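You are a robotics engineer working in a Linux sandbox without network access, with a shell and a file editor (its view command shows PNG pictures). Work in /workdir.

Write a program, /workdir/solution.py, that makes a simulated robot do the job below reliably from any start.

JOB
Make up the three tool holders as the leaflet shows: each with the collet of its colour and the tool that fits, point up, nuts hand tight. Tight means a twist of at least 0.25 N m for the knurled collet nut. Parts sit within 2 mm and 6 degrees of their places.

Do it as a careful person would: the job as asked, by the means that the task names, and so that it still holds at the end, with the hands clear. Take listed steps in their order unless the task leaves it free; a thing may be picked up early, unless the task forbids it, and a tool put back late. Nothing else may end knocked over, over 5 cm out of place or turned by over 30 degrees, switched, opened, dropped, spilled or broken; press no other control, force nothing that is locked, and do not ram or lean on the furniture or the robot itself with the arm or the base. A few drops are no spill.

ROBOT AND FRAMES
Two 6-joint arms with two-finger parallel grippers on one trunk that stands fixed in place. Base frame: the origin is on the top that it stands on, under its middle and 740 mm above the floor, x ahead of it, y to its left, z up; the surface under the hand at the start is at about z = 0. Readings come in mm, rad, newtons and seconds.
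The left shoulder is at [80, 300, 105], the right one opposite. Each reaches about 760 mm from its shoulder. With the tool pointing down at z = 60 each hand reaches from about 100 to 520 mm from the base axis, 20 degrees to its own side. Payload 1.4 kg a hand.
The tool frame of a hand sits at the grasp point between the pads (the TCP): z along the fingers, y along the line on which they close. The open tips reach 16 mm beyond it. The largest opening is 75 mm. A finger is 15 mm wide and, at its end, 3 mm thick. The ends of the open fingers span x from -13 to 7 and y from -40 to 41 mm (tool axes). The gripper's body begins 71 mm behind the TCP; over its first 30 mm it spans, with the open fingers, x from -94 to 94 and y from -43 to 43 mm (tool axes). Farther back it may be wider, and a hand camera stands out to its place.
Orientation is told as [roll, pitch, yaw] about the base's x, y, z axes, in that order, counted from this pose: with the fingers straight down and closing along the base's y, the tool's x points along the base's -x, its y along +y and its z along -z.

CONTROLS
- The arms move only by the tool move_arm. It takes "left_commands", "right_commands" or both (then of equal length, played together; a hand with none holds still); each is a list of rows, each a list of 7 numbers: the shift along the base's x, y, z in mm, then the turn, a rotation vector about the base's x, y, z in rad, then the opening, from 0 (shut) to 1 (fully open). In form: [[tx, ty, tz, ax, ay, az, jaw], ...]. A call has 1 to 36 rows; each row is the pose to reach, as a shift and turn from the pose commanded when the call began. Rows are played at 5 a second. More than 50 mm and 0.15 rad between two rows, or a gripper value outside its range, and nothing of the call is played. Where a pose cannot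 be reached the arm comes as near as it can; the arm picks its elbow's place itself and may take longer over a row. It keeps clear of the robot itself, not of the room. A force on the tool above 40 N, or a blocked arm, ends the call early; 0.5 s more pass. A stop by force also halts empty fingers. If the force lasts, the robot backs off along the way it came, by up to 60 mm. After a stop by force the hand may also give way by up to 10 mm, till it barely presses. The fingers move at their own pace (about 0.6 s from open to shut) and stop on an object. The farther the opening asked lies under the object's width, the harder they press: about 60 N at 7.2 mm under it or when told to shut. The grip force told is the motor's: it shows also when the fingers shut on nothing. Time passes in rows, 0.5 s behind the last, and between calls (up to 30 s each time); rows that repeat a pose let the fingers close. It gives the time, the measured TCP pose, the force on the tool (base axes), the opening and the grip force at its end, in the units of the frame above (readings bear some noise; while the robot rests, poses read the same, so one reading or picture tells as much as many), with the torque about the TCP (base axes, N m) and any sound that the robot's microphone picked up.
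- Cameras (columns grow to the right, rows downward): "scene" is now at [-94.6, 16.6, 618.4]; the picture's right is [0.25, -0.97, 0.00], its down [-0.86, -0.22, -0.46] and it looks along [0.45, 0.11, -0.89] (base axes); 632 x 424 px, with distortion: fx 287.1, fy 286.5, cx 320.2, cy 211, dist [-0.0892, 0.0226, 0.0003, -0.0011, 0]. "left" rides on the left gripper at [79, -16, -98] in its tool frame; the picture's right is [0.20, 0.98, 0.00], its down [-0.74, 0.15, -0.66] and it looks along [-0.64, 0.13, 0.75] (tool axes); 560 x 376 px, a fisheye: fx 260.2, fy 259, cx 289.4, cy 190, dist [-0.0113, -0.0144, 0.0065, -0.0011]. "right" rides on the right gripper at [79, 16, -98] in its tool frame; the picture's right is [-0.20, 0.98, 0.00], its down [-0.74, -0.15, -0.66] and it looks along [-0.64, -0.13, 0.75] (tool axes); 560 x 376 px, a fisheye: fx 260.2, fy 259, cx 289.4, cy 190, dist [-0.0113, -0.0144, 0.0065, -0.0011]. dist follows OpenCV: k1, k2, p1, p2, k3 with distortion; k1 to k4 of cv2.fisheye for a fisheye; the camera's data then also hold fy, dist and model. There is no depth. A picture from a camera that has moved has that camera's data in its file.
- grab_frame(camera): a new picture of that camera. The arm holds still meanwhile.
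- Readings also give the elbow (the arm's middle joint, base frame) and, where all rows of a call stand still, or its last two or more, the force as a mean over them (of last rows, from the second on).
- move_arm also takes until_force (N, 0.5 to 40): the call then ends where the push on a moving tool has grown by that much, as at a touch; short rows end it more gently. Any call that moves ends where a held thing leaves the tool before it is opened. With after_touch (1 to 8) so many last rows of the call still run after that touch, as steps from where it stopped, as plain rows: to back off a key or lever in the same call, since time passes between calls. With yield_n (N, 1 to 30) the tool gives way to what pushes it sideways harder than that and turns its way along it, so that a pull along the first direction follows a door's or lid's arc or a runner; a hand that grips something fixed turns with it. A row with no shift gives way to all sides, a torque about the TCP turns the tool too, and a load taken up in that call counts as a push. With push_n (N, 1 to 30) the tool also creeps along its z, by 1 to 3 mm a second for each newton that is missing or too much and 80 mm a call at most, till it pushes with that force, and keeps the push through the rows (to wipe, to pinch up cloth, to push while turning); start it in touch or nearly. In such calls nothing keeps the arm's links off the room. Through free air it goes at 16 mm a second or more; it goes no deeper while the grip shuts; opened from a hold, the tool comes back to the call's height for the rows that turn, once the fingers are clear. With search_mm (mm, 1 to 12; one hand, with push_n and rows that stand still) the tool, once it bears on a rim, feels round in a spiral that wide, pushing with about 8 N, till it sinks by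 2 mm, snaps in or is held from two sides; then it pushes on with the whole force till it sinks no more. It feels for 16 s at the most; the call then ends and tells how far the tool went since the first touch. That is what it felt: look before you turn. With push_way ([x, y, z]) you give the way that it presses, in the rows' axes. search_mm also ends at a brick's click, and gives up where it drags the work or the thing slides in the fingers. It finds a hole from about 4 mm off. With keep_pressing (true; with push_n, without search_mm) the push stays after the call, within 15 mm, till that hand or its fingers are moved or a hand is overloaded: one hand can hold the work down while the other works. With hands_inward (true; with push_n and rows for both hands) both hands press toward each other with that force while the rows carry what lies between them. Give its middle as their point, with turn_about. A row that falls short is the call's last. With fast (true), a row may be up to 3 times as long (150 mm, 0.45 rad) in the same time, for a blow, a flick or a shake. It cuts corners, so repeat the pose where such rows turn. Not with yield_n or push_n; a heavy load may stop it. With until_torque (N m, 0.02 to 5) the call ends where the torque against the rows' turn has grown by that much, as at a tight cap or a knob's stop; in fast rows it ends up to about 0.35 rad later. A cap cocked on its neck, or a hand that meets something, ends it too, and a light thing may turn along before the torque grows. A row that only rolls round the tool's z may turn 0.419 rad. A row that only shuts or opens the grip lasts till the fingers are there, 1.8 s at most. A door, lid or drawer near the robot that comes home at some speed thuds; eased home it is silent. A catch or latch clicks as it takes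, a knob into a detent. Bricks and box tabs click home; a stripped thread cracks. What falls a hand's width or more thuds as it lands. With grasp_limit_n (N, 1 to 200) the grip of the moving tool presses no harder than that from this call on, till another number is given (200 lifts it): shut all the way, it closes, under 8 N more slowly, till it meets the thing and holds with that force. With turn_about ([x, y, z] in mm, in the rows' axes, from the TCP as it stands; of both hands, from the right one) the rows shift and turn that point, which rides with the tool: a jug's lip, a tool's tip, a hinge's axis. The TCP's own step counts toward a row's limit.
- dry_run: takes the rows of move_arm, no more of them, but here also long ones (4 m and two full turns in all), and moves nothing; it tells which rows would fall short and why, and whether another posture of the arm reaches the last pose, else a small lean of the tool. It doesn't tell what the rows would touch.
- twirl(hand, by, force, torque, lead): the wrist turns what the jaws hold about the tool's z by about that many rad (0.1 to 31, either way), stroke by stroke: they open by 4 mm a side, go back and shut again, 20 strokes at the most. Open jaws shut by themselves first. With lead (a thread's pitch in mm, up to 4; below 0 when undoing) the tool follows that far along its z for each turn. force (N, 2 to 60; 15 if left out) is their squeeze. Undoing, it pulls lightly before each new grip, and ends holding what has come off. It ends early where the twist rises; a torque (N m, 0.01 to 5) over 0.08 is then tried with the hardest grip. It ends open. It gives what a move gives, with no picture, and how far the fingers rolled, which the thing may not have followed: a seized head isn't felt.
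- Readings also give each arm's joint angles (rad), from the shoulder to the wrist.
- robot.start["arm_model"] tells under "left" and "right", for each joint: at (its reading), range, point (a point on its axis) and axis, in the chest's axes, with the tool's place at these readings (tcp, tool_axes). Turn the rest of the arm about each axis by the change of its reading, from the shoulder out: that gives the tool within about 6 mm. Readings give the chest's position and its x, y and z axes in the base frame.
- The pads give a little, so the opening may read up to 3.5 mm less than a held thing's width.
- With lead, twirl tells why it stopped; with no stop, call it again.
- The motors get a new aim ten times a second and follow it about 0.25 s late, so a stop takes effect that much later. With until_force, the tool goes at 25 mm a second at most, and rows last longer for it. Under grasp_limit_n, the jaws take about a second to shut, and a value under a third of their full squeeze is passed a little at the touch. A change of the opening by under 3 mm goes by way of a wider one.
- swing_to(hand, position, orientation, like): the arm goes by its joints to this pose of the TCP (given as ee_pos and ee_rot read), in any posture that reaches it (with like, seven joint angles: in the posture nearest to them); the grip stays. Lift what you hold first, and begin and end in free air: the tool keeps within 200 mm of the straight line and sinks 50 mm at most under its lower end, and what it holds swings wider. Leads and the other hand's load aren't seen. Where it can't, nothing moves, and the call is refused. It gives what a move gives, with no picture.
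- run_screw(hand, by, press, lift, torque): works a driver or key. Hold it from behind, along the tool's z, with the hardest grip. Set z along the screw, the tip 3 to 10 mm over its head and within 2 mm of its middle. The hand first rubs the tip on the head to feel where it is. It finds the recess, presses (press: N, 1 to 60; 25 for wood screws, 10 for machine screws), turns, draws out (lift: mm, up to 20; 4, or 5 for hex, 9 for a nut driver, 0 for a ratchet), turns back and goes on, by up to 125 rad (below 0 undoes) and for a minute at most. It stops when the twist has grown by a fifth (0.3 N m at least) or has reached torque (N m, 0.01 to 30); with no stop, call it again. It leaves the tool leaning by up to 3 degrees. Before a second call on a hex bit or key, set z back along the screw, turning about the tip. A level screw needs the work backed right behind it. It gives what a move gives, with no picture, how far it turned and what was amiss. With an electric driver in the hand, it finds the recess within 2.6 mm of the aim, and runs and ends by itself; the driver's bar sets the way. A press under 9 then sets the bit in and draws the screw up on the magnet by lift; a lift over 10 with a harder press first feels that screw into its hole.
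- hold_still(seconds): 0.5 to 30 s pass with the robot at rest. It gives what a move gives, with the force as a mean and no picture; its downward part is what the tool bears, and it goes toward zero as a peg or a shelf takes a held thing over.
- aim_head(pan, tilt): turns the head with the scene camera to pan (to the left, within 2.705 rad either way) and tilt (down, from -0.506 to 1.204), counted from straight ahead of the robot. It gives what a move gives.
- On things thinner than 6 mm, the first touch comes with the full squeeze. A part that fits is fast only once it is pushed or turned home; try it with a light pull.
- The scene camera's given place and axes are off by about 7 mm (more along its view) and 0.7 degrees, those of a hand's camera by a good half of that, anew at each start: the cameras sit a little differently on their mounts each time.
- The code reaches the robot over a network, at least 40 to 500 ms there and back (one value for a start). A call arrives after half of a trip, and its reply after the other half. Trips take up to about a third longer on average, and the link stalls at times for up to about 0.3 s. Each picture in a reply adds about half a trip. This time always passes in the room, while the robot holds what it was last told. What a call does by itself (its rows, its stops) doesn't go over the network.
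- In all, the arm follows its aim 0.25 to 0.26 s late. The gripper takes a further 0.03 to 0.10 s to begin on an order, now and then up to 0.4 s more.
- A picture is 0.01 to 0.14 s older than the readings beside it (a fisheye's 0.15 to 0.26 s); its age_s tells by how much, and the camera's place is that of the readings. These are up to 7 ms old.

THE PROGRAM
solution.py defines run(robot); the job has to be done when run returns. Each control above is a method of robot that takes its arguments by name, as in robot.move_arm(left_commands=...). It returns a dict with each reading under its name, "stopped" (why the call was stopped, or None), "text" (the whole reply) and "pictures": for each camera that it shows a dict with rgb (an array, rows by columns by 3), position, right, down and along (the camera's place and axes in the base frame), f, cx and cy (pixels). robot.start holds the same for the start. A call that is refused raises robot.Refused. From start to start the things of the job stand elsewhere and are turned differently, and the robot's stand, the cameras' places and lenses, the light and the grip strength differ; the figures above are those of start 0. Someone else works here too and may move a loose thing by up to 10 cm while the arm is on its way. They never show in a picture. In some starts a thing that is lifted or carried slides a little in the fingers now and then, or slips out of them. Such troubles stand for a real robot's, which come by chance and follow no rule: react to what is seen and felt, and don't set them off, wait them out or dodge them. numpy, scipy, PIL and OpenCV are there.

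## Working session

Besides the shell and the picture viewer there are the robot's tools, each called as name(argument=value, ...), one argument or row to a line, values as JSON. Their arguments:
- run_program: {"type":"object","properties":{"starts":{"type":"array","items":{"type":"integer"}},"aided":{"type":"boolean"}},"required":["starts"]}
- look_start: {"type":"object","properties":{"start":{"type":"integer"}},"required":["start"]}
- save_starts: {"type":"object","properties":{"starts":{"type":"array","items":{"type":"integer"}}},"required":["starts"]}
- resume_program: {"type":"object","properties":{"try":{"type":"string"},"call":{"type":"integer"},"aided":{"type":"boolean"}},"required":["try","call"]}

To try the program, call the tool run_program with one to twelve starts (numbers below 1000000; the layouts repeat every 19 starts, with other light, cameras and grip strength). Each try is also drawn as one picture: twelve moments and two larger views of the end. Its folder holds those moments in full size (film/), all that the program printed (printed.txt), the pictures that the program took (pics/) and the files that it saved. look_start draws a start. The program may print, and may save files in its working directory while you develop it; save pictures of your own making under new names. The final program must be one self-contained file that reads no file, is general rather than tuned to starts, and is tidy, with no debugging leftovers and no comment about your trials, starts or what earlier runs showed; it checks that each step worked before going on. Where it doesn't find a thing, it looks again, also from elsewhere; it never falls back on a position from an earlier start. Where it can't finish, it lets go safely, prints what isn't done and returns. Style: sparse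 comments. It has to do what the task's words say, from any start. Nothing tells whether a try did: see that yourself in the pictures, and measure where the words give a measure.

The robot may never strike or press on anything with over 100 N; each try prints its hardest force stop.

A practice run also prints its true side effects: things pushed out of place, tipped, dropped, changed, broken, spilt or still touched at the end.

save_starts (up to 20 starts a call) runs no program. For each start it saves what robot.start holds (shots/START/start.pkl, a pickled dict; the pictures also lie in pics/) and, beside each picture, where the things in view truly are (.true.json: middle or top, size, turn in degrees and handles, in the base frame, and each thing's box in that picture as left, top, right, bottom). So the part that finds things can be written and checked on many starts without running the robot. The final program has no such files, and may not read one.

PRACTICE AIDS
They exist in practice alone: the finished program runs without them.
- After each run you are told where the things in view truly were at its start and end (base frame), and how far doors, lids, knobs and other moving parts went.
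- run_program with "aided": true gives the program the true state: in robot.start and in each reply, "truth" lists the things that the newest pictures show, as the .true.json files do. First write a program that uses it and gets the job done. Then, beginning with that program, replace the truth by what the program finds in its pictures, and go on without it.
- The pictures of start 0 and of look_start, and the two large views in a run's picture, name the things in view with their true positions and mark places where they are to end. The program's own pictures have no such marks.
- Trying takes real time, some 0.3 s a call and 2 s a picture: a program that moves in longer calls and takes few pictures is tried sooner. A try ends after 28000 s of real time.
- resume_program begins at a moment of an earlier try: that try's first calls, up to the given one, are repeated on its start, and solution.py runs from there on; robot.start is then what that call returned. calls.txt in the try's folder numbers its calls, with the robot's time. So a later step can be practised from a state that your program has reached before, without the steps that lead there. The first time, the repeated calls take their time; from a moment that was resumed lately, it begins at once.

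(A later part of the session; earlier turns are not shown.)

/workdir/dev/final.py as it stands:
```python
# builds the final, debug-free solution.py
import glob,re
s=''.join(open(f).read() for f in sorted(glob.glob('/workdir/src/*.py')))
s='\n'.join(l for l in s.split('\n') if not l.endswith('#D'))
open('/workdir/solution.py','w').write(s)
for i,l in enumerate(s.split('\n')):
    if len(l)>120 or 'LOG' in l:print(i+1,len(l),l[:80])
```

```bash
cd /workdir; cat src/f_scene.py
```

```text
class Thing:
    def __init__(self, name, shape, pose=None):
        self.name, self.shape, self.pose, self.merit = name, shape, pose, 0.

    @property
    def guesses(self):
        """Where it was last seen, if at all, set level on the bench."""
        return [self.pose.moved(-self.pose.p * UP, swing(self.pose.z, UP))] if self.pose else []


class Part(Thing):
    """A collet, tool or nut. `holder` is set while it sits on one, `slot` while it stands in the tool block."""

    def __init__(self, kind, colour=None):
        shape = NUT if kind == 'nut' else (COLLETS if kind == 'collet' else TOOLS)[colour]
        super().__init__(kind if colour is None else f'{kind} for the {colour} holder', shape)
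        self.kind, self.colour, self.width = kind, colour, np.ceil(2 * shape.radius)
        self.tint = colour if kind == 'collet' else dict(red='yellow', blue='steel').get(colour, 'dark')
        self.waist = UP * dict(collet=28, tool=shape.height / 2, nut=10)[kind]
        self.tilts = np.radians(dict(collet=(0, 82.5, 180), tool=(0, *range(62, 119, 2)), nut=(0, 90, 180))[kind])
        self.holder = self.slot = self.last = None
        self.turned, self.sure, self.eyes, self.traces = 0., 0., [], []

    def lose(self):
        self.last, self.pose, self.holder, self.turned, self.sure = self.pose or self.last, None, None, 0., 0.

    @property
    def place(self):
        return self.pose(self.waist)

    @property
    def lift(self):
        return 44 if self.slot is None else TOOL_BLOCK.height + SLIDE + 5

    def resting(self, place, axis=UP, tilt=None):
        """Its pose with the waist over a place that it stands or lies on, pointing about that way."""
        tilt = tilt or min(self.tilts, key=lambda tilt: abs(tilt - angle(axis, UP)))
        R = rot(UP * np.arctan2(axis[1], axis[0]) * (0 < tilt < np.pi)) @ rot((0, tilt, 0))
        return Pose(place - R @ self.waist * (1, 1, 0) - UP * (self.shape.profile @ R[2, ::2]).min(), R)

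    @property
    def level(self):
        return Pose(self.pose.p, self.resting(self.pose.p, self.pose.z).R)

    @property
    def guesses(self):
        poses = [self.resting(self.place * (1, 1, 0) + z * UP, self.pose.z) for z in LEVELS if self.pose]
        return sorted(poses, key=lambda pose: norm(pose.p - self.pose.p))[:1]

    def update(self, pic, pose):
        """Takes a pose seen in a picture. Which end of a tool is its point is judged from all its pictures."""
        if self.kind == 'tool' and pose.z[2] < .5:
            sure = fluting(pic, self, pose) + (self.sure * self.pose.z @ pose.z if self.pose else 0)
            pose, self.sure = pose.moved(turn=pose.R[:, 0] * np.pi * (sure < 0), about=pose(self.waist)), abs(sure)
        self.pose = pose

    def span(self, hold):
        return self.shape.height if abs(hold.z[1]) > .7 else self.width

    def opening(self, hold):
        return self.span(hold) + (13 if self.pose.z[2] > .5 else 10)

    def freedoms(self, pose, shift, rise=2.):
        return on_bench(shift, shift * norm(pose.z[:2]) / self.shape.height, rise)


class Sighting:
    """A shape fitted to a picture, from a first pose and within the given freedoms (6 by n)."""

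    def __init__(self, pic, shape, pose, freedoms, others=(), pivot=None):
        eye, view = pic.pose.p, pic.pose.inv()
        placed = lambda x: pose.moved(*(freedoms @ x).reshape(2, 3), pivot)
        others = [t for t in others if norm(np.cross(unit(pose.p - eye), t.pose(UP * t.shape.height / 2) - eye))
                  < t.shape.radius + t.shape.height / 2 + shape.radius + shape.height]

        def outline(x):
            edges = shape.edges(placed(x), eye)
            for thing in others:
                edges = edges[~thing.shape.hides(thing.pose, eye, edges.X, .3)]
            return edges.placed(placed(x).inv())

        self.fit = best_fit(pic, lambda x: view @ placed(x), outline, freedoms.shape[1])
        self.pose, self.score = placed(self.fit.x), self.fit.score


def on_bench(shift, turn=0., rise=2.):
    return np.diag([shift, shift, rise, .004, .004, turn])


def silhouette(pic, pose, pieces):
    mask = np.zeros_like(pic.free)
    for piece in pieces:
        X = pic.pose.local(pose(piece))
        if (X[:, 2] > 5).any():
            fill(mask, pic.lens(X[X[:, 2] > 5]))
    return mask


def painted(pic, part, pose):
    """The pixels that have a part's colour. A collet's cone and an upright steel shank only mirror the bench."""
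    pieces, bare = part.shape.pieces(), 3 * (part.kind == 'collet') + 2 * (part.tint == 'steel' and pose.z[2] > .5)
    before = pieces[:bare] if pose.local(pic.pose.p)[2] < part.waist[2] else []
    return silhouette(pic, pose, pieces[bare:]) > silhouette(pic, pose, before)


def paint(pic, part, pose, clear):
    """How well a part's colour fills its outline, and how much of it shows just outside."""
    inside = painted(pic, part, pose)
    width = int(np.sqrt(inside.sum()) / 10) + 1
    around = grown(inside, 2 * width + 1) & ~grown(inside, width) & clear
    tint, area = pic.tints[part.tint], max((inside & clear).sum() + 3, .6 * inside.sum())
    return tint[inside & clear].sum() / area, tint[around].sum() / (around.sum() + 3)


def fluting(pic, tool, pose):
    """From -1 to 1: how much rougher a tool at that pose looks near its point than near its other end."""
    across = unit(np.cross(pose.z, pose.p - pic.pose.p)) * tool.shape.radius * np.c_[[-.5, 0, .5]]
    lines = [pose(UP * np.arange(z, z + 17, 2)[:, None, None]) + across for z in (4, tool.shape.height - 20)]
    shank, point = (np.median(np.abs(np.diff(sample(pic.tone, pic.project(X)), axis=0)).mean((1, 2))) for X in lines)
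    view = pic.shows(pic.project(lines)).mean() * np.sin(angle(pose.z, pose(tool.waist) - pic.pose.p))
    return (point - shank) / (point + shank + .1) * view ** 2


def backing(pic, tool, pose):
    """Above zero if the earlier pictures of a lost tool have its colour at that pose, below zero if not."""
    X = pose(UP * np.linspace(48 if pose.z[2] > .5 else 4, tool.shape.height - 3, 10)[:, None])
    votes = [sample(trace, pic.lens(camera.local(X)), cv2.INTER_NEAREST) for camera, trace in tool.traces[:-1]
             if norm(camera.p - pose.p) < 330]
    return np.sum(votes) / (np.count_nonzero(votes) + 5)


def peaks(score, floor, apart, most):
    score, found = score.copy(), []
    while len(found) < most and score.max() > floor:
        i, j = np.unravel_index(score.argmax(), score.shape)
        found.append((i, j))
        score[max(i - apart, 0):i + apart + 1, max(j - apart, 0):j + apart + 1] = floor
    return found


def standing_out(layer, known, inner, outer):
    """Mean of a top view under one stencil less its mean under another, where it is known."""
    spread = lambda image, k: cv2.filter2D(image.astype(np.float32), -1, k.astype(np.float32), borderType=0)
    means = [spread(layer * known, k) / (spread(known, k) + .12 * k.sum()) for k in (inner, outer)]
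    return 1.12 * (means[0] - means[1])


class Scene:
    """What is known of the bench."""

    CENTRE, HALF = (310, 0), (400, 850)
    LEAST_MERIT = dict(collet=.95, tool=.85, nut=1.15)

    def __init__(self, arms):
        self.arms, self.fixture = arms, None
        self.fixed = [Thing('post', POST_FOOT, Pose()), Thing('post', POST, Pose(R=rot((0, -.44, 0))))]
        self.feet = {arm: Thing('arm', ARM_FOOT, Pose(arm.base * (1, 1, 0))) for arm in arms}
        self.fixed += [Thing('arm plate', ARM_PLATE, foot.pose) for foot in self.feet.values()]
        self.holders, self.ghosts = {}, []
        self.leaflet = Thing('leaflet', LEAFLET)
        self.tool_block, self.collet_block = Thing('tool block', TOOL_BLOCK), Thing('collet block', COLLET_BLOCK)
        self.collets, self.tools = ({c: Part(kind, c) for c in COLOURS} for kind in ('collet', 'tool'))
        self.nuts = [Part('nut') for _ in COLOURS]

    @property
    def parts(self):
        return [*self.collets.values(), *self.tools.values(), *self.nuts]

    def things(self, *but):
        everything = [*self.fixed, *self.feet.values(), *self.holders.values(), self.leaflet, self.tool_block,
                      self.collet_block, *self.parts]
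        return [t for t in everything if t.pose is not None and t not in but]

    def clear_of(self, pic, things):
        mask = np.zeros_like(pic.free)
        for thing in things:
            mask |= silhouette(pic, thing.pose, thing.shape.pieces())
        return (pic.free > 0) & ~grown(mask, 2)

    def hide_arms(self, pic, arms):
        for arm in arms:
            X, r = arm.body(arm.q, arm.gap)
            X = pic.pose.local(X)
            ahead = X[:, 2] > .3 * norm(X)
            X, r = X[ahead], r[ahead] + np.where(r[ahead] < 50, 6 if arm.views else 22, 9)
            sizes = norm(pic.lens(X + r[:, None] * unit(np.cross(X, UP))) - pic.lens(X))
            for (u, v), size in zip(pic.lens(X), sizes):
                cv2.circle(pic.free, (int(u), int(v)), int(size) + 1, 0, -1)

    def spots(self, pic, tint, radius, heights, clear, centre, half):
        """Places where something round of that colour seems to be."""
        step = max(2., radius / 7)
        places = grid(centre, half, step)
        pixels = [pic.project(places + UP * z) for z in heights]
        seen = [sample(clear.astype(np.uint8), uv, cv2.INTER_NEAREST) > 0 for uv in pixels]
        layer = np.min([np.where(s, sample(pic.tints[tint], uv), 1) for s, uv in zip(seen, pixels)], 0)
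        n = int(1.6 * radius / step) + 1
        r = norm(grid((0, 0), n * step, step))
        score = standing_out(layer, np.any(seen, 0), r < radius, (r > radius + 3) & (r < n * step))
        return [places[ij] for ij in peaks(score, .25, int(1.5 * radius / step), 10)]

    def slabs(self, pic, height, inner, outer, angles, clear, centre, half, most):
        """Poses at which a pale patch matches stencils, given as (x from, x to, half length)."""
        places = grid(centre, half, 5)
        uv = pic.project(places + UP * height)
        layer, known = sample(pic.tints['pale'], uv), sample(clear.astype(np.uint8), uv, cv2.INTER_NEAREST)
        cells, scores = grid((0, 0), 5 * (int(np.hypot(outer[0], outer[2]) / 5) + 1), 5), []
        for a in angles:
            x, y, _ = np.moveaxis(cells @ rot(UP * a), -1, 0)
            within = [(x > x0) & (x < x1) & (np.abs(y) < h) for x0, x1, h in (inner, outer)]
            scores.append(standing_out(layer, known, within[0], within[1] & ~within[0]))
        best = np.argmax(scores, 0)
        return [Pose(places[ij], rot(UP * angles[best[ij]])) for ij in peaks(np.max(scores, 0), .4, 10, most)]

    def find_fixture(self, pic):
        bands = [self.spots(pic, c, 10, (70,), pic.free > 0, self.CENTRE, self.HALF) for c in COLOURS]
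        bands = [(p + 14 * unit((p - pic.pose.p) * (1, 1, 0)), i) for i, spots in enumerate(bands) for p in spots]
        guesses = []
        for (a, i), (b, j) in combinations(bands, 2):
            apart, turn = norm(a - b), np.arctan((b - a)[0] / ((a - b)[1] + 1e-9))
            middles = [a, b] if abs(apart - 100) < 16 else [(a + b) / 2] if abs(apart - 200) < 18 else []
            guesses += [Pose(middle, rot(UP * turn)) for middle in middles if i != j]
        given, best = pic.pose, 100
        for guess in guesses:
            placed = lambda x: guess.moved(x[:3] * 8, UP * x[3] * .03)
            fit = best_fit(pic, lambda x: given.inv() @ placed(x),
                           lambda x: fixture_edges(Pose(), placed(x).local(given.p)), 4)
            ring = Edges.circle(70 * UP, 16.5, 3).X
            ring = ring[ring[:, 0] < -8]
            seen = np.array([[sample(pic.tints[c], pic.project(pose(ring))).mean() for c in COLOURS]
                             for pose in holder_poses(placed(fit.x))])
            order = max(permutations(range(3)), key=lambda order: seen[range(3), order].sum())
            if fit.score > .58 and fit.count > best and np.median(seen[range(3), order]) > .25:
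                best, found, colours = fit.count, placed(fit.x), [COLOURS[i] for i in order]
        if best == 100:
            return False
        self.fixture = Pose(found.p * (1, 1, 0), found.R)
        poses = holder_poses(self.fixture)
        self.holders = {c: Thing(f'{c} holder', HOLDER, pose) for c, pose in zip(colours, poses)}
        self.fixed += [Thing('plate', PLATE, self.fixture)] + [Thing('lug', LUG, p @ Pose((34, 0, 0))) for p in poses]
        return True

    def register(self, pic, doubt):
        """Corrects a picture's pose by the fixture; gives the result's covariance if it worked."""
        guess, wide = pic.pose, np.sqrt(np.trace(doubt[3:, 3:]))
        others = [t for t in self.things() if isinstance(t, Part) or t is self.tool_block]
        root = 1.5 * np.linalg.cholesky(doubt)
        camera = lambda x: guess.moved(*(root @ x).reshape(2, 3))

        def outline(x):
            eye = camera(x).p
            edges = fixture_edges(self.fixture, eye)
            for thing in others:
                edges = edges[~thing.shape.hides(thing.pose, eye, edges.X, 1)]
            return edges

        effort = (4, (7, 6, 5, 4, 3, 2, 1.5, 1.5)) if wide > .03 else (1, (4, 3, 2, 1.5, 1.5))
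        fit = best_fit(pic, lambda x: camera(x).inv(), outline, 6, *effort)
        pic.fit = fit  #D
        if fit.score > .45 and fit.count > 80:
            pic.pose = camera(fit.x)
            return root @ np.linalg.inv(fit.info / 4 + .05 * np.eye(6)) @ root.T

    def find_leaflet(self, pic):
        guesses = self.slabs(pic, 0, (0, 25, 210), (-25, 25, 235), np.arange(-1.2, 1.2, .05), pic.free > 0,
                             self.CENTRE, self.HALF, 3)
        leaflet = self.leaflet
        fits = [Sighting(pic, LEAFLET, g, on_bench(15, .04, 4)) for g in guesses + leaflet.guesses]
        fits = [f for f in fits if f.score > .5 and f.fit.count > max(40, .8 * leaflet.merit)]
        if fits:
            best = max(fits, key=lambda f: f.fit.count)
            leaflet.pose, leaflet.merit = best.pose, max(leaflet.merit, best.fit.count)

    def slot_tints(self, pic, block):
        """For each slot of a tool block at that pose, how much it looks like each tool."""
        seen = []
        for slot in TOOL_SLOTS:
            uv = pic.project(block(slot + UP * np.arange(28., 62, 2)[:, None]))
            seen.append([(sample(pic.tints[t.tint], uv) * pic.shows(uv)).mean() for t in self.tools.values()])
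        return np.array(seen)

    def find_blocks(self, pic, centre=CENTRE, half=HALF):
        others = self.things(self.tool_block, self.collet_block, *self.tools.values())
        clear = self.clear_of(pic, [t for t in others if not isinstance(t, Part)])
        guesses = self.slabs(pic, 18, (-28, 28, 85), (-48, 48, 107), np.arange(-1.55, 1.6, .1), clear, centre, half, 4)
        known = self.tool_block.guesses + self.collet_block.guesses
        fits = [Sighting(pic, shape, guess, on_bench(8, .06), others)
                for guess in known + guesses for shape in (TOOL_BLOCK, COLLET_BLOCK) if self.in_reach(guess.p)]
        full, empty = (sorted((f for f in some if min(f.fit.share(0), f.fit.share(1)) > .45 and f.fit.count > 30),
                              key=lambda f: -f.fit.count) for some in (fits[::2], fits[1::2]))
        empty = [f for f in empty if f.fit.share(2) > .6]
        if empty:
            self.collet_block.pose = empty[0].pose
        full = [f for f in full if all(norm(f.pose.p - g.p) > 50 for g in self.collet_block.guesses)]
        return any(self.set_tool_block(pic, f.pose) for f in full)

    def set_tool_block(self, pic, pose):
        """Takes a new pose for the tool block, unless it is far from the old one and the tools don't show in it."""
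        before, seen = self.tool_block.pose, self.slot_tints(pic, pose)
        if before and pose.R[:, 0] @ before.R[:, 0] < 0:
            pose, seen = pose.moved(turn=UP * np.pi), seen[::-1]
        jump = norm(pose(TOOL_SLOTS) - before(TOOL_SLOTS)).max() if before else np.inf
        slots = [tool.slot for tool in self.tools.values()]
        if before is None or jump > 130 and None not in slots:
            slots = max(permutations(range(3)), key=lambda order: seen[order, range(3)] @ (2, 1, .2))
        elif jump > 130:
            return False
        if jump > 20 and any(seen[slot, i] < .3 for i, slot in enumerate(slots[:2]) if slot is not None):
            return False
        self.tool_block.pose = pose
        for tool, slot in zip(self.tools.values(), slots):
            if slot is not None:
                tool.slot, tool.pose = slot, Pose(pose(TOOL_SLOTS[slot]))
        return True

    def find_in_slots(self, pic, tool):
        """Looks whether a lost tool has dropped into a slot right under it."""
        for slot, place in enumerate(self.tool_block.pose(TOOL_SLOTS)):
            if norm((place - tool.last.p)[:2]) < 50 and all(other.slot != slot for other in self.in_block):
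                seen = Sighting(pic, tool.shape, Pose(place), on_bench(.4, rise=.05), self.things())
                if seen.score > (.33 if tool.tint == 'steel' else .5) and seen.fit.count > 12:
                    tool.slot, tool.pose = slot, seen.pose

    @property
    def in_block(self):
        return [tool for tool in self.tools.values() if tool.slot is not None]

    def in_reach(self, place):
        return place[0] > -20 and 80 < min(norm(place - foot.pose.p) for foot in self.feet.values()) < 640

    def ground(self, place):
        """Height of what a part would rest on there."""
        return max([0] + [t.shape.height for t in self.things() if t.shape in (PLATE, COLLET_BLOCK, TOOL_BLOCK)
                          and t.shape.distance(t.pose, [place * (1, 1, 0) + 6 * UP])[0] < 0])

    def leanings(self, tool, place):
        """Directions in which a tool with its middle there would lean on a block or on the plate."""
        half = tool.shape.height / 2
        for way in map(heading, SPINS):
            slope = max(self.ground(place + d * way) / (half + d) for d in np.arange(0, half + 8, 3))
            if 0 < slope < .53:
                yield way + slope * UP

    def afloat(self, part, pose):
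        """Whether that is a leaning tool's pose that misses what it should lean on."""
        X = pose(UP * np.c_[np.arange(0, part.shape.height, 2)])
        gap = min(t.shape.distance(t.pose, X).min() for t in self.things(part)) - part.shape.radius
        return part.kind == 'tool' and .05 < abs(pose.z[2]) < .5 and abs(gap) > 3

    def sift(self, pic, block):
        """A block is as grey as steel: over it, only what is bluer or darker than its top counts as steel."""
        log, pieces, steel = np.log(pic.rgb + 8), block.shape.pieces(), pic.tints['steel']
        over = grown(silhouette(pic, block.pose, pieces), 6)
        top = ~grown(silhouette(pic, block.pose, [p[p[:, 2] > 0] for p in pieces]) * pic.free == 0, 3)
        odd = log - np.median(log[top], 0) if top.any() else 0 * log
        darker = top * ramp(odd.mean(2), -.08, -.18) * ramp(odd.mean(2), -.75, -.55)
        bluer = steel * ramp(odd[..., 2] - odd[..., 0], .04, .1)
        steel[over] = cv2.medianBlur(np.maximum(darker, bluer).astype(np.float32), 5)[over]

    def fallen(self, pic, part, clear):
        """Poses in which a part, whichever way up, could explain a patch of its colour."""
        _, _, stats, middles = cv2.connectedComponentsWithStats(np.uint8((pic.tints[part.tint] > .5) & clear))
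        places = pic.on_plane(middles, 12)
        usual = dict(collet=350, tool=.8 * part.width * part.shape.height, nut=1300)[part.kind]
        odd = np.abs(np.log(stats[:, cv2.CC_STAT_AREA] * (norm(places - pic.pose.p) / pic.f[0]) ** 2 / usual))
        near = lambda place: norm((place - part.last.p)[:2]) < 170 if part.kind == 'tool' else self.in_reach(place)
        for uv in [middles[i] for i in np.argsort(odd) if odd[i] < 1.6 and near(places[i])][:5]:
            poses, axes = [], [UP, -UP, *map(heading, SPINS[::2])]
            if part.kind == 'tool':
                axes = [UP, *map(heading, SPINS[:15]), *self.leanings(part, pic.on_plane(uv, 20))]
            for axis, z in product(axes, LEVELS):
                under = lambda uv: pic.on_plane(uv, part.resting(z * UP, axis)(part.waist)[2]) * (1, 1, 0) + z * UP
                if self.ground(under(uv)) == z:
                    pixels = np.argwhere(painted(pic, part, part.resting(under(uv), axis)))[:, ::-1]
                    poses.append(part.resting(under(2 * uv - np.r_[pixels, [uv]].mean(0)), axis))
            fills = np.array([np.subtract(*paint(pic, part, pose, clear)) for pose in poses])
            yield from (poses[i] for i in np.argsort(-fills)[:10] if fills[i] > max(.25, .6 * fills.max()))

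    def sightings(self, pic, parts, centre=CENTRE, half=HALF):
        """Where loose parts of one shape show, the best first."""
        part, others = parts[0], self.things(*parts)
        astray = any(p.last and (pic.fisheye or not p.pose) for p in parts)
        clear = bare = self.clear_of(pic, others)
        if part.tint in COLOURS:
            alike = [t for t in others if t.shape is HOLDER or getattr(t, 'tint', '') == part.tint]
            clear = self.clear_of(pic, alike + self.in_block * (part.kind == 'tool'))
        elif astray:
            blocks = [block for block in (self.tool_block, self.collet_block) if block.pose]
            clear = self.clear_of(pic, self.things(*parts, *blocks))
            for block in blocks if part.tint == 'steel' else ():
                self.sift(pic, block)
        guesses = list(self.fallen(pic, part, clear)) if astray else []
        if part.kind == 'tool':
            part.traces.append((pic.pose, np.float32(grown(pic.tints[part.tint] > .5, 4) - .7) * clear))
        else:
            radius, heights = (20, (3, 19)) if part.kind == 'nut' else (12, (27, 32))
            guesses += [part.resting(place, axis) for axis in (UP, -UP)[:1 + (astray and part.kind == 'nut')]
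                        for place in self.spots(pic, part.tint, radius, heights, clear, centre, half)]
        guesses += [g for p in parts for g in p.guesses if all(norm(g.p - other.p) > 5 for other in guesses)]
        found = []
        for guess, shift in product((g for g in guesses if self.in_reach(g.p)), (5,) if pic.fisheye else (1.5, 5)):
            seen = Sighting(pic, part.shape, guess, part.freedoms(guess, shift), others, guess(part.waist))
            seen.place, fill = seen.pose(part.waist), np.subtract(*paint(pic, part, seen.pose, clear))
            uv = pic.project(Edges.circle(seen.place * (1, 1, 0), 45, 6).X)
            bench = sample(pic.tints['bench'], uv)[sample(bare.astype(np.uint8), uv, cv2.INTER_NEAREST) > 0]
            room = min(t.shape.distance(t.pose, [seen.pose(10 * UP) + 3 * UP])[0] for t in others)
            doubts = sum(pic.apart(seen.place, p) < 20 for p in self.ghosts)
            backed = backing(pic, part, seen.pose) if part.kind == 'tool' else 0
            seen.merit = seen.score + fill + backed - doubts * (.1 if pic.fisheye else .3)
            seen.why = np.array([seen.score, fill, bench.sum() / (len(bench) + 1), room, seen.fit.count])  #D
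            LOG is None and TRIED.append(seen)  #D
            borne = self.ground(seen.place) or bench.sum() > .3 * len(bench) + 1
            likely = min(seen.score, fill) + backed / 2 > .35 and seen.merit > self.LEAST_MERIT[part.kind]
            if likely and borne and room > 2 and not self.afloat(part, seen.pose):
                found.append(seen)
        found.sort(key=lambda seen: -seen.merit)
        return [s for i, s in enumerate(found) if all(pic.apart(s.place, t.place) > 20 for t in found[:i])]

    def free_places(self, part, near):
        """Open places on the bench, the best first."""
        places = grid(near, 240, 20)
        points = places.reshape(-1, 3)
        room = np.min([t.shape.distance(t.pose, points + 10 * UP) for t in self.things(part)], 0)
        merit = np.where((room > 45) & (points[:, 0] > 90), np.minimum(room, 90) - .25 * norm(points - near), -999)
        return [places[ij] for ij in peaks(merit.reshape(places.shape[:2]), -999, 3, 8)]

    def doubt(self, part):
        """Forgets where a part is, and trusts later sightings at that place less."""
        self.ghosts.append(part.place)
        part.lose()

    def loose(self, parts):
        return [p for p in parts if p.holder is None and all(p is not arm.held for arm in self.arms)]

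    def notice(self, pic, centre=CENTRE, half=HALF):
        """Updates the places of the loose things from a picture, and gives the parts that it shows."""
        shown = []
        if self.find_blocks(pic, centre, half):
            for tool in self.tools.values():
                if pic.fisheye and tool.last and not tool.pose:
                    self.find_in_slots(pic, tool)
            shown = self.in_block
        for group in [*([part] for part in self.parts if part.kind != 'nut' and part.slot is None), self.nuts]:
            loose = [part for part in self.loose(group) if part.kind != 'tool' or part.last and pic.fisheye]
            found = self.sightings(pic, loose, centre, half)[:len(loose)] if loose else []
            apart = np.array([[norm(s.place - p.place) if p.pose else 150 for s in found] for p in loose])
            for i, j in zip(*linear_sum_assignment(np.sqrt(apart))) if found else ():
                part, seen = loose[i], found[j]
                if apart[i, j] < 30 and angle(part.pose.z, seen.pose.z) > .05 and not pic.fisheye:
                    continue
                if apart[i, j] <= 150 or seen.merit > part.merit:
                    part.update(pic, seen.pose)
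                    part.merit = seen.merit
                    shown.append(part)
        return shown
```

```bash
cd /workdir; cp -r src /tmp/src_029; python3 dev/final.py; python3 dev/lint.py | grep -v self; python3 -m py_compile solution.py; wc solution.py; grep -n "LOG\|#D\|TRIED\|_tb" solution.py; sed -n 1,80p solution.py
```

```text
unused {}
 1942 12333 96173 solution.py
"""Makes up three collet holders: collets first, then tools, then nuts, hand tight."""
from contextlib import suppress
from functools import cache, cached_property
from itertools import combinations, compress, permutations, product

import cv2
import numpy as np
from scipy.ndimage import maximum_filter
from scipy.optimize import linear_sum_assignment
from scipy.spatial.transform import Rotation

UP = np.array([0., 0., 1.])
DOWN = np.diag([-1., 1., -1.])
SPINS = np.radians(np.arange(-180, 180, 12))
HANDS = ('left', 'right')
COLOURS = ('red', 'yellow', 'blue')


def unit(v):
    v = np.asarray(v, float)
    return v / (np.linalg.norm(v, axis=-1, keepdims=True) + 1e-12)


def norm(v):
    return np.linalg.norm(v, axis=-1)


def rot(v):
    return cv2.Rodrigues(np.array(v, float))[0]


def rotvec(R):
    return Rotation.from_matrix(R).as_rotvec()


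def angle(a, b):
    return float(np.arccos(np.clip(unit(a) @ unit(b), -1, 1)))


def swing(a, b):
    """Rotation vector that takes direction a to direction b."""
    return unit(np.cross(a, b)) * angle(a, b)


def heading(a):
    return np.array([np.cos(a), np.sin(a), 0.])


class Pose:
    def __init__(self, p=(0, 0, 0), R=np.eye(3)):
        self.p, self.R = np.array(p, float), np.array(R, float)

    def __call__(self, X):
        return np.asarray(X, float) @ self.R.T + self.p

    def __matmul__(self, other):
        return Pose(self(other.p), self.R @ other.R)

    @property
    def z(self):
        return self.R[:, 2]

    def inv(self):
        return Pose(-self.p @ self.R, self.R.T)

    def local(self, X):
        return (np.asarray(X, float) - self.p) @ self.R

    def moved(self, shift=(0, 0, 0), turn=(0, 0, 0), about=None):
        R = rot(turn)
        about = self.p if about is None else about
        return Pose(about + R @ (self.p - about) + shift, R @ self.R)

    def to(self, other):
        return other.p - self.p, rotvec(other.R @ self.R.T)


class Picture:
    """A camera frame with its lens; `given` is the camera pose that came with it."""
```

run_program(
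  starts=[304,305,306,307,308,309,310,311,312,313],
)

```text
start 304: the program ran to its end; ended at 1243 s after 669 calls; force stops 0; side effects: none; picture: runs/030_start304/film.png
truly, at the start (base frame, mm): red-ringed collet middle [178.0, 63.0, 17.0], turned 145.0 degrees; thin end mill middle [344.0, -225.0, 37.0], turned -109.0 degrees; yellow-ringed collet middle [199.0, 171.0, 17.0], turned -92.0 degrees; spotting drill middle [380.0, -120.0, 41.0], turned -109.0 degrees; blue-ringed collet middle [209.0, 451.0, 17.0], turned 116.0 degrees; thick end mill middle [362.0, -172.0, 46.0], turned -109.0 degrees; knurled collet nut middle [186.0, 238.0, 11.0], turned -74.0 degrees; knurled collet nut middle [424.0, 83.0, 11.0], turned -154.0 degrees; knurled collet nut middle [205.0, -57.0, 11.0], turned -43.0 degrees; tool block middle [362.0, -172.0, 13.0], turned -109.0 degrees; collet block middle [285.0, 390.0, 9.0], turned -90.0 degrees; leaflet middle [618.0, 186.0, 133.0], turned -90.0 degrees; calculator middle [670.0, -380.0, 10.0], turned -102.0 degrees; magnifying glass middle [670.0, 560.0, 9.0], turned -70.0 degrees
truly, at the end (base frame, mm): red-ringed collet middle [310.0, 200.0, 94.0], turned 180.0 degrees; thin end mill middle [310.0, 201.0, 110.0], turned -47.0 degrees; yellow-ringed collet middle [310.0, 100.0, 94.0], turned -107.0 degrees; spotting drill middle [310.0, 100.0, 114.0], turned -110.0 degrees; blue-ringed collet middle [310.0, 0.0, 94.0], turned 18.0 degrees; thick end mill middle [310.0, 0.0, 119.0], turned -86.0 degrees; knurled collet nut middle [310.0, 200.0, 100.0], turned -146.0 degrees; knurled collet nut middle [310.0, 100.0, 100.0], turned 174.0 degrees; knurled collet nut middle [310.0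, 0.0, 100.0], turned -78.0 degrees; valve body middle [70.0, -925.0, 10.0], turned -86.0 degrees; locating pin middle [203.0, -925.0, 23.0], turned -90.0 degrees; heel post middle [257.0, -925.0, 31.0], turned -90.0 degrees; locating pin middle [203.0, -985.0, 23.0], turned -90.0 degrees; collet block middle [285.0, 390.0, 9.0], turned -90.0 degrees; pin stand middle [230.0, -985.0, 9.0], turned -90.0 degrees; locating pin middle [257.0, -985.0, 23.0], turned -90.0 degrees
The nut on the red holder is tightened to 0.61 N m.
The nut on the yellow holder is tightened to 0.64 N m.
The nut on the blue holder is tightened to 0.65 N m.

start 305: the program ran to its end; ended at 1167 s after 610 calls; force stops 0; side effects: none; picture: runs/030_start305/film.png
truly, at the start (base frame, mm): red-ringed collet middle [155.0, -57.0, 17.0], turned -158.0 degrees; thin end mill middle [217.0, -340.0, 37.0], turned -70.0 degrees; yellow-ringed collet middle [391.0, 65.0, 17.0], turned -151.0 degrees; spotting drill middle [180.0, -234.0, 41.0], turned -70.0 degrees; blue-ringed collet middle [395.0, -31.0, 17.0], turned 67.0 degrees; thick end mill middle [199.0, -287.0, 46.0], turned -70.0 degrees; knurled collet nut middle [540.0, 249.0, 11.0], turned -62.0 degrees; knurled collet nut middle [369.0, 256.0, 11.0], turned 27.0 degrees; knurled collet nut middle [382.0, -238.0, 11.0], turned 159.0 degrees; collet block middle [285.0, 190.0, 9.0], turned -90.0 degrees; tool block middle [199.0, -287.0, 13.0], turned -70.0 degrees; leaflet middle [600.0, -141.0, 133.0], turned -72.0 degrees; magnifying glass middle [670.0, 360.0, 9.0], turned -70.0 degrees; calculator middle [670.0, -580.0, 10.0], turned -102.0 degrees
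truly, at the end (base frame, mm): red-ringed collet middle [310.0, 0.0, 94.0], turned 179.0 degrees; thin end mill middle [310.0, 0.0, 110.0], turned 25.0 degrees; yellow-ringed collet middle [310.0, -100.0, 94.0], turned -126.0 degrees; spotting drill middle [310.0, -100.0, 114.0], turned -22.0 degrees; blue-ringed collet middle [310.0, -200.0, 94.0], turned 140.0 degrees; thick end mill middle [310.0, -200.0, 119.0], turned -10.0 degrees; knurled collet nut middle [310.0, 0.0, 100.0], turned -117.0 degrees; knurled collet nut middle [310.0, -100.0, 100.0], turned -53.0 degrees; knurled collet nut middle [310.0, -200.0, 100.0], turned 163.0 degrees
The nut on the red holder is tightened to 0.63 N m.
The nut on the yellow holder is tightened to 1.02 N m.
The nut on the blue holder is tightened to 0.65 N m.

start 306: the program ran to its end; ended at 1101 s after 542 calls; force stops 0; side effects: none; picture: runs/030_start306/film.png
truly, at the start (base frame, mm): red-ringed collet middle [384.0, 25.0, 17.0], turned 69.0 degrees; thin end mill middle [248.0, -485.0, 37.0], turned -125.0 degrees; yellow-ringed collet middle [193.0, -57.0, 17.0], turned 92.0 degrees; spotting drill middle [313.0, -393.0, 41.0], turned -125.0 degrees; blue-ringed collet middle [348.0, -179.0, 17.0], turned 15.0 degrees; thick end mill middle [281.0, -439.0, 46.0], turned -125.0 degrees; knurled collet nut middle [104.0, 107.0, 11.0], turned 95.0 degrees; knurled collet nut middle [111.0, -65.0, 11.0], turned -130.0 degrees; knurled collet nut middle [19.0, -452.0, 11.0], turned -58.0 degrees; leaflet middle [489.0, -266.0, 133.0], turned -91.0 degrees; collet block middle [235.0, 140.0, 9.0], turned -90.0 degrees; magnifying glass middle [620.0, 310.0, 9.0], turned -70.0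 degrees; tool block middle [281.0, -439.0, 13.0], turned -125.0 degrees
truly, at the end (base frame, mm): red-ringed collet middle [260.0, -50.0, 94.0], turned 45.0 degrees; thin end mill middle [260.0, -50.0, 110.0], turned -41.0 degrees; yellow-ringed collet middle [260.0, -150.0, 94.0], turned 127.0 degrees; spotting drill middle [260.0, -151.0, 114.0], turned -65.0 degrees; blue-ringed collet middle [260.0, -250.0, 94.0], turned 87.0 degrees; thick end mill middle [260.0, -250.0, 119.0], turned -77.0 degrees; knurled collet nut middle [260.0, -50.0, 100.0], turned 26.0 degrees; knurled collet nut middle [260.0, -150.0, 100.0], turned -175.0 degrees; knurled collet nut middle [260.0, -250.0, 100.0], turned 68.0 degrees; tool block middle [281.0, -439.0, 13.0], turned -125.0 degrees
The nut on the red holder is tightened to 0.66 N m.
The nut on the yellow holder is tightened to 0.62 N m.
The nut on the blue holder is tightened to 0.62 N m.

start 307: the program ran to its end; ended at 1069 s after 592 calls; force stops 0; side effects: none; picture: runs/030_start307/film.png
truly, at the start (base frame, mm): red-ringed collet middle [398.0, 88.0, 17.0], turned 164.0 degrees; thin end mill middle [239.0, -465.0, 37.0], turned -55.0 degrees; yellow-ringed collet middle [283.0, 147.0, 17.0], turned -129.0 degrees; spotting drill middle [175.0, -373.0, 41.0], turned -55.0 degrees; blue-ringed collet middle [213.0, -159.0, 17.0], turned 52.0 degrees; thick end mill middle [207.0, -419.0, 46.0], turned -55.0 degrees; knurled collet nut middle [264.0, 292.0, 11.0], turned 52.0 degrees; knurled collet nut middle [350.0, 262.0, 11.0], turned 132.0 degrees; knurled collet nut middle [180.0, -74.0, 11.0], turned -174.0 degrees; tool block middle [207.0, -419.0, 13.0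], turned -55.0 degrees; collet block middle [227.0, 96.0, 9.0], turned -105.0 degrees; magnifying glass middle [670.0, 360.0, 9.0], turned -70.0 degrees; leaflet middle [596.0, -43.0, 133.0], turned -99.0 degrees; calculator middle [670.0, -580.0, 10.0], turned -102.0 degrees
truly, at the end (base frame, mm): red-ringed collet middle [310.0, 0.0, 94.0], turned 151.0 degrees; thin end mill middle [309.0, 0.0, 110.0], turned 29.0 degrees; yellow-ringed collet middle [310.0, -100.0, 94.0], turned -165.0 degrees; spotting drill middle [310.0, -100.0, 114.0], turned 53.0 degrees; blue-ringed collet middle [310.0, -200.0, 94.0], turned -7.0 degrees; thick end mill middle [310.0, -201.0, 119.0], turned 29.0 degrees; knurled collet nut middle [310.0, -100.0, 100.0], turned -36.0 degrees; knurled collet nut middle [310.0, 0.0, 100.0], turned 78.0 degrees; knurled collet nut middle [310.0, -200.0, 100.0], turned 133.0 degrees; tool block middle [207.0, -419.0, 13.0], turned -55.0 degrees
The nut on the red holder is tightened to 0.70 N m.
The nut on the yellow holder is tightened to 1.02 N m.
The nut on the blue holder is tightened to 0.64 N m.

start 308: the program ran to its end; ended at 1099 s after 620 calls; force stops 0; side effects: none; picture: runs/030_start308/film.png
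truly, at the start (base frame, mm): red-ringed collet middle [96.0, 77.0, 17.0], turned 76.0 degrees; thin end mill middle [262.0, -448.0, 37.0], turned -125.0 degrees; yellow-ringed collet middle [428.0, 222.0, 17.0], turned 41.0 degrees; spotting drill middle [326.0, -356.0, 41.0], turned -125.0 degrees; blue-ringed collet middle [157.0, 79.0, 17.0], turned 6.0 degrees; thick end mill middle [294.0, -402.0, 46.0], turned -125.0 degrees; knurled collet nut middle [374.0, 54.0, 11.0], turned 179.0 degrees; knurled collet nut middle [320.0, 328.0, 11.0], turned 161.0 degrees; knurled collet nut middle [426.0, -166.0, 11.0], turned -111.0 degrees; tool block middle [294.0, -402.0, 13.0], turned -125.0 degrees; collet block middle [285.0, 190.0, 9.0], turned -90.0 degrees; magnifying glass middle [670.0, 360.0, 9.0], turned -70.0 degrees; leaflet middle [642.0, -107.0, 133.0], turned -105.0 degrees; calculator middle [670.0, -580.0, 10.0], turned -102.0 degrees
truly, at the end (base frame, mm): red-ringed collet middle [310.0, 0.0, 94.0], turned 115.0 degrees; thin end mill middle [310.0, -1.0, 110.0], turned -53.0 degrees; yellow-ringed collet middle [310.0, -100.0, 94.0], turned -7.0 degrees; spotting drill middle [309.0, -100.0, 114.0], turned -64.0 degrees; blue-ringed collet middle [310.0, -200.0, 94.0], turned -42.0 degrees; thick end mill middle [310.0, -200.0, 119.0], turned -76.0 degrees; knurled collet nut middle [310.0, -100.0, 100.0], turned -177.0 degrees; knurled collet nut middle [310.0, 0.0, 100.0], turned 91.0 degrees; knurled collet nut middle [310.0, -200.0, 100.0], turned -82.0 degrees; tool block middle [294.0, -401.0, 13.0], turned -125.0 degrees
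The nut on the red holder is tightened to 0.81 N m.
The nut on the yellow holder is tightened to 0.72 N m.
The nut on the blue holder is tightened to 0.72 N m.

start 309: the program ran to its end; ended at 1077 s after 626 calls; force stops 0; side effects: none; picture: runs/030_start309/film.png
truly, at the start (base frame, mm): red-ringed collet middle [434.0, -99.0, 17.0], turned 179.0 degrees; thin end mill middle [327.0, -430.0, 37.0], turned -64.0 degrees; yellow-ringed collet middle [97.0, 130.0, 17.0], turned -161.0 degrees; spotting drill middle [278.0, -329.0, 41.0], turned -64.0 degrees; blue-ringed collet middle [337.0, 305.0, 17.0], turned 10.0 degrees; thick end mill middle [303.0, -380.0, 46.0], turned -64.0 degrees; knurled collet nut middle [437.0, 271.0, 11.0], turned -74.0 degrees; knurled collet nut middle [184.0, -60.0, 11.0], turned 169.0 degrees; knurled collet nut middle [511.0, -363.0, 11.0], turned 106.0 degrees; tool block middle [303.0, -380.0, 13.0], turned -64.0 degrees; collet block middle [285.0, 190.0, 9.0], turned -90.0 degrees; magnifying glass middle [670.0, 360.0, 9.0], turned -70.0 degrees; leaflet middle [591.0, -6.0, 133.0], turned -98.0 degrees; calculator middle [670.0, -580.0, 10.0], turned -102.0 degrees
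truly, at the end (base frame, mm): red-ringed collet middle [310.0, 0.0, 94.0], turned 167.0 degrees; thin end mill middle [310.0, 0.0, 110.0], turned 56.0 degrees; yellow-ringed collet middle [310.0, -100.0, 94.0], turned 150.0 degrees; spotting drill middle [310.0, -100.0, 114.0], turned -16.0 degrees; blue-ringed collet middle [310.0, -200.0, 94.0], turned -74.0 degrees; thick end mill middle [310.0, -200.0, 119.0], turned -15.0 degrees; knurled collet nut middle [310.0, 0.0, 100.0], turned -148.0 degrees; knurled collet nut middle [310.0, -100.0, 100.0], turned 121.0 degrees; knurled collet nut middle [310.0, -200.0, 100.0], turned 123.0 degrees; tool block middle [303.0, -380.0, 13.0], turned -64.0 degrees
The nut on the red holder is tightened to 0.83 N m.
The nut on the yellow holder is tightened to 0.68 N m.
The nut on the blue holder is tightened to 0.68 N m.

start 310: the program ran to its end; ended at 1180 s after 687 calls; force stops 0; side effects: none; picture: runs/030_start310/film.png
truly, at the start (base frame, mm): red-ringed collet middle [438.0, -41.0, 17.0], turned -42.0 degrees; thin end mill middle [245.0, -621.0, 37.0], turned -84.0 degrees; yellow-ringed collet middle [407.0, 25.0, 17.0], turned 171.0 degrees; spotting drill middle [234.0, -510.0, 41.0], turned -84.0 degrees; blue-ringed collet middle [164.0, 46.0, 17.0], turned -100.0 degrees; thick end mill middle [240.0, -565.0, 46.0], turned -84.0 degrees; knurled collet nut middle [368.0, -77.0, 11.0], turned -106.0 degrees; knurled collet nut middle [160.0, -255.0, 11.0], turned 26.0 degrees; knurled collet nut middle [74.0, -565.0, 11.0], turned 76.0 degrees; leaflet middle [586.0, -370.0, 133.0], turned -94.0 degrees; magnifying glass middle [620.0, 210.0, 9.0], turned -70.0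 degrees; collet block middle [235.0, 40.0, 9.0], turned -90.0 degrees; tool block middle [240.0, -565.0, 13.0], turned -84.0 degrees
truly, at the end (base frame, mm): red-ringed collet middle [260.0, -150.0, 94.0], turned -37.0 degrees; thin end mill middle [260.0, -150.0, 110.0], turned 48.0 degrees; yellow-ringed collet middle [260.0, -250.0, 94.0], turned 136.0 degrees; spotting drill middle [260.0, -250.0, 114.0], turned -24.0 degrees; blue-ringed collet middle [260.0, -350.0, 94.0], turned -137.0 degrees; thick end mill middle [260.0, -350.0, 119.0], turned -37.0 degrees; knurled collet nut middle [260.0, -150.0, 100.0], turned -109.0 degrees; knurled collet nut middle [260.0, -250.0, 100.0], turned 44.0 degrees; knurled collet nut middle [260.0, -350.0, 100.0], turned 52.0 degrees; tool block middle [240.0, -565.0, 13.0], turned -84.0 degrees
The nut on the red holder is tightened to 1.07 N m.
The nut on the yellow holder is tightened to 0.63 N m.
The nut on the blue holder is tightened to 0.65 N m.

start 311: the program ran to its end; ended at 1089 s after 535 calls; force stops 0; side effects: none; picture: runs/030_start311/film.png
truly, at the start (base frame, mm): red-ringed collet middle [356.0, -169.0, 17.0], turned -76.0 degrees; thin end mill middle [124.0, -500.0, 37.0], turned -115.0 degrees; yellow-ringed collet middle [361.0, -81.0, 17.0], turned -119.0 degrees; blue-ringed collet middle [111.0, 48.0, 17.0], turned 50.0 degrees; thick end mill middle [148.0, -449.0, 46.0], turned -115.0 degrees; knurled collet nut middle [75.0, 157.0, 11.0], turned 131.0 degrees; knurled collet nut middle [129.0, -30.0, 11.0], turned -125.0 degrees; knurled collet nut middle [153.0, -181.0, 11.0], turned -113.0 degrees; collet block middle [235.0, 140.0, 9.0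], turned -90.0 degrees; magnifying glass middle [620.0, 310.0, 9.0], turned -70.0 degrees; leaflet middle [545.0, -63.0, 133.0], turned -104.0 degrees; tool block middle [148.0, -449.0, 13.0], turned -115.0 degrees; calculator middle [620.0, -630.0, 10.0], turned -102.0 degrees
truly, at the end (base frame, mm): red-ringed collet middle [260.0, -50.0, 94.0], turned -113.0 degrees; thin end mill middle [260.0, -50.0, 110.0], turned 29.0 degrees; yellow-ringed collet middle [260.0, -150.0, 94.0], turned -170.0 degrees; spotting drill middle [260.0, -150.0, 114.0], turned 5.0 degrees; blue-ringed collet middle [260.0, -250.0, 94.0], turned -8.0 degrees; thick end mill middle [260.0, -250.0, 119.0], turned -7.0 degrees; knurled collet nut middle [260.0, -50.0, 100.0], turned 65.0 degrees; knurled collet nut middle [260.0, -150.0, 100.0], turned 179.0 degrees; knurled collet nut middle [260.0, -250.0, 100.0], turned -113.0 degrees; tool block middle [147.0, -449.0, 13.0], turned -115.0 degrees
The nut on the red holder is tightened to 0.71 N m.
The nut on the yellow holder is tightened to 0.69 N m.
The nut on the blue holder is tightened to 0.72 N m.

start 312: the program ran to its end; ended at 1083 s after 574 calls; force stops 0; side effects: none; picture: runs/030_start312/film.png
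truly, at the start (base frame, mm): red-ringed collet middle [394.0, 102.0, 17.0], turned -128.0 degrees; yellow-ringed collet middle [182.0, -132.0, 17.0], turned 129.0 degrees; spotting drill middle [164.0, -319.0, 41.0], turned -78.0 degrees; blue-ringed collet middle [379.0, 204.0, 17.0], turned -121.0 degrees; knurled collet nut middle [386.0, 330.0, 11.0], turned 38.0 degrees; knurled collet nut middle [162.0, 141.0, 11.0], turned 52.0 degrees; knurled collet nut middle [444.0, -359.0, 11.0], turned 10.0 degrees; collet block middle [285.0, 190.0, 9.0], turned -90.0 degrees; tool block middle [175.0, -374.0, 13.0], turned -78.0 degrees; magnifying glass middle [670.0, 360.0, 9.0], turned -70.0 degrees; leaflet middle [633.0, -38.0, 133.0], turned -93.0 degrees; calculator middle [670.0, -580.0, 10.0], turned -102.0 degrees
truly, at the end (base frame, mm): red-ringed collet middle [310.0, 0.0, 94.0], turned -135.0 degrees; thin end mill middle [310.0, 0.0, 110.0], turned 57.0 degrees; yellow-ringed collet middle [149.0, -184.0, 12.0], turned -136.0 degrees; spotting drill middle [313.0, -103.0, 114.0], turned -26.0 degrees; blue-ringed collet middle [310.0, -200.0, 94.0], turned -166.0 degrees; thick end mill middle [310.0, -200.0, 119.0], turned 18.0 degrees; knurled collet nut middle [310.0, 0.0, 100.0], turned -31.0 degrees; knurled collet nut middle [310.0, -100.0, 100.0], turned 17.0 degrees; knurled collet nut middle [310.0, -200.0, 100.0], turned 25.0 degrees; tool block middle [175.0, -373.0, 13.0], turned -78.0 degrees
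The nut on the red holder is tightened to 0.73 N m.
The nut on the yellow holder is tightened to 0.83 N m.
The nut on the blue holder is tightened to 0.61 N m.

start 313: the program ran to its end; ended at 1052 s after 530 calls; force stops 0; side effects: none; picture: runs/030_start313/film.png
truly, at the start (base frame, mm): red-ringed collet middle [154.0, 238.0, 17.0], turned -108.0 degrees; yellow-ringed collet middle [317.0, 185.0, 17.0], turned 157.0 degrees; spotting drill middle [160.0, -285.0, 41.0], turned -72.0 degrees; blue-ringed collet middle [120.0, -106.0, 17.0], turned 175.0 degrees; knurled collet nut middle [397.0, 154.0, 11.0], turned 88.0 degrees; knurled collet nut middle [339.0, 76.0, 11.0], turned 180.0 degrees; knurled collet nut middle [394.0, -207.0, 11.0], turned 156.0 degrees; collet block middle [235.0, 190.0, 9.0], turned -90.0 degrees; leaflet middle [553.0, -119.0, 133.0], turned -86.0 degrees; tool block middle [177.0, -338.0, 13.0], turned -72.0 degrees; magnifying glass middle [620.0, 360.0, 9.0], turned -70.0 degrees; calculator middle [620.0, -580.0, 10.0], turned -102.0 degrees
truly, at the end (base frame, mm): red-ringed collet middle [260.0, 0.0, 94.0], turned -72.0 degrees; thin end mill middle [260.0, 0.0, 110.0], turned 72.0 degrees; yellow-ringed collet middle [260.0, -100.0, 94.0], turned 119.0 degrees; spotting drill middle [260.0, -101.0, 114.0], turned -26.0 degrees; blue-ringed collet middle [260.0, -200.0, 94.0], turned 139.0 degrees; thick end mill middle [260.0, -200.0, 119.0], turned 12.0 degrees; knurled collet nut middle [260.0, 0.0, 100.0], turned 25.0 degrees; knurled collet nut middle [260.0, -100.0, 100.0], turned -170.0 degrees; knurled collet nut middle [260.0, -200.0, 100.0], turned 123.0 degrees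; tool block middle [177.0, -338.0, 13.0], turned -72.0 degrees
The nut on the red holder is tightened to 1.02 N m.
The nut on the yellow holder is tightened to 0.90 N m.
The nut on the blue holder is tightened to 0.70 N m.
```

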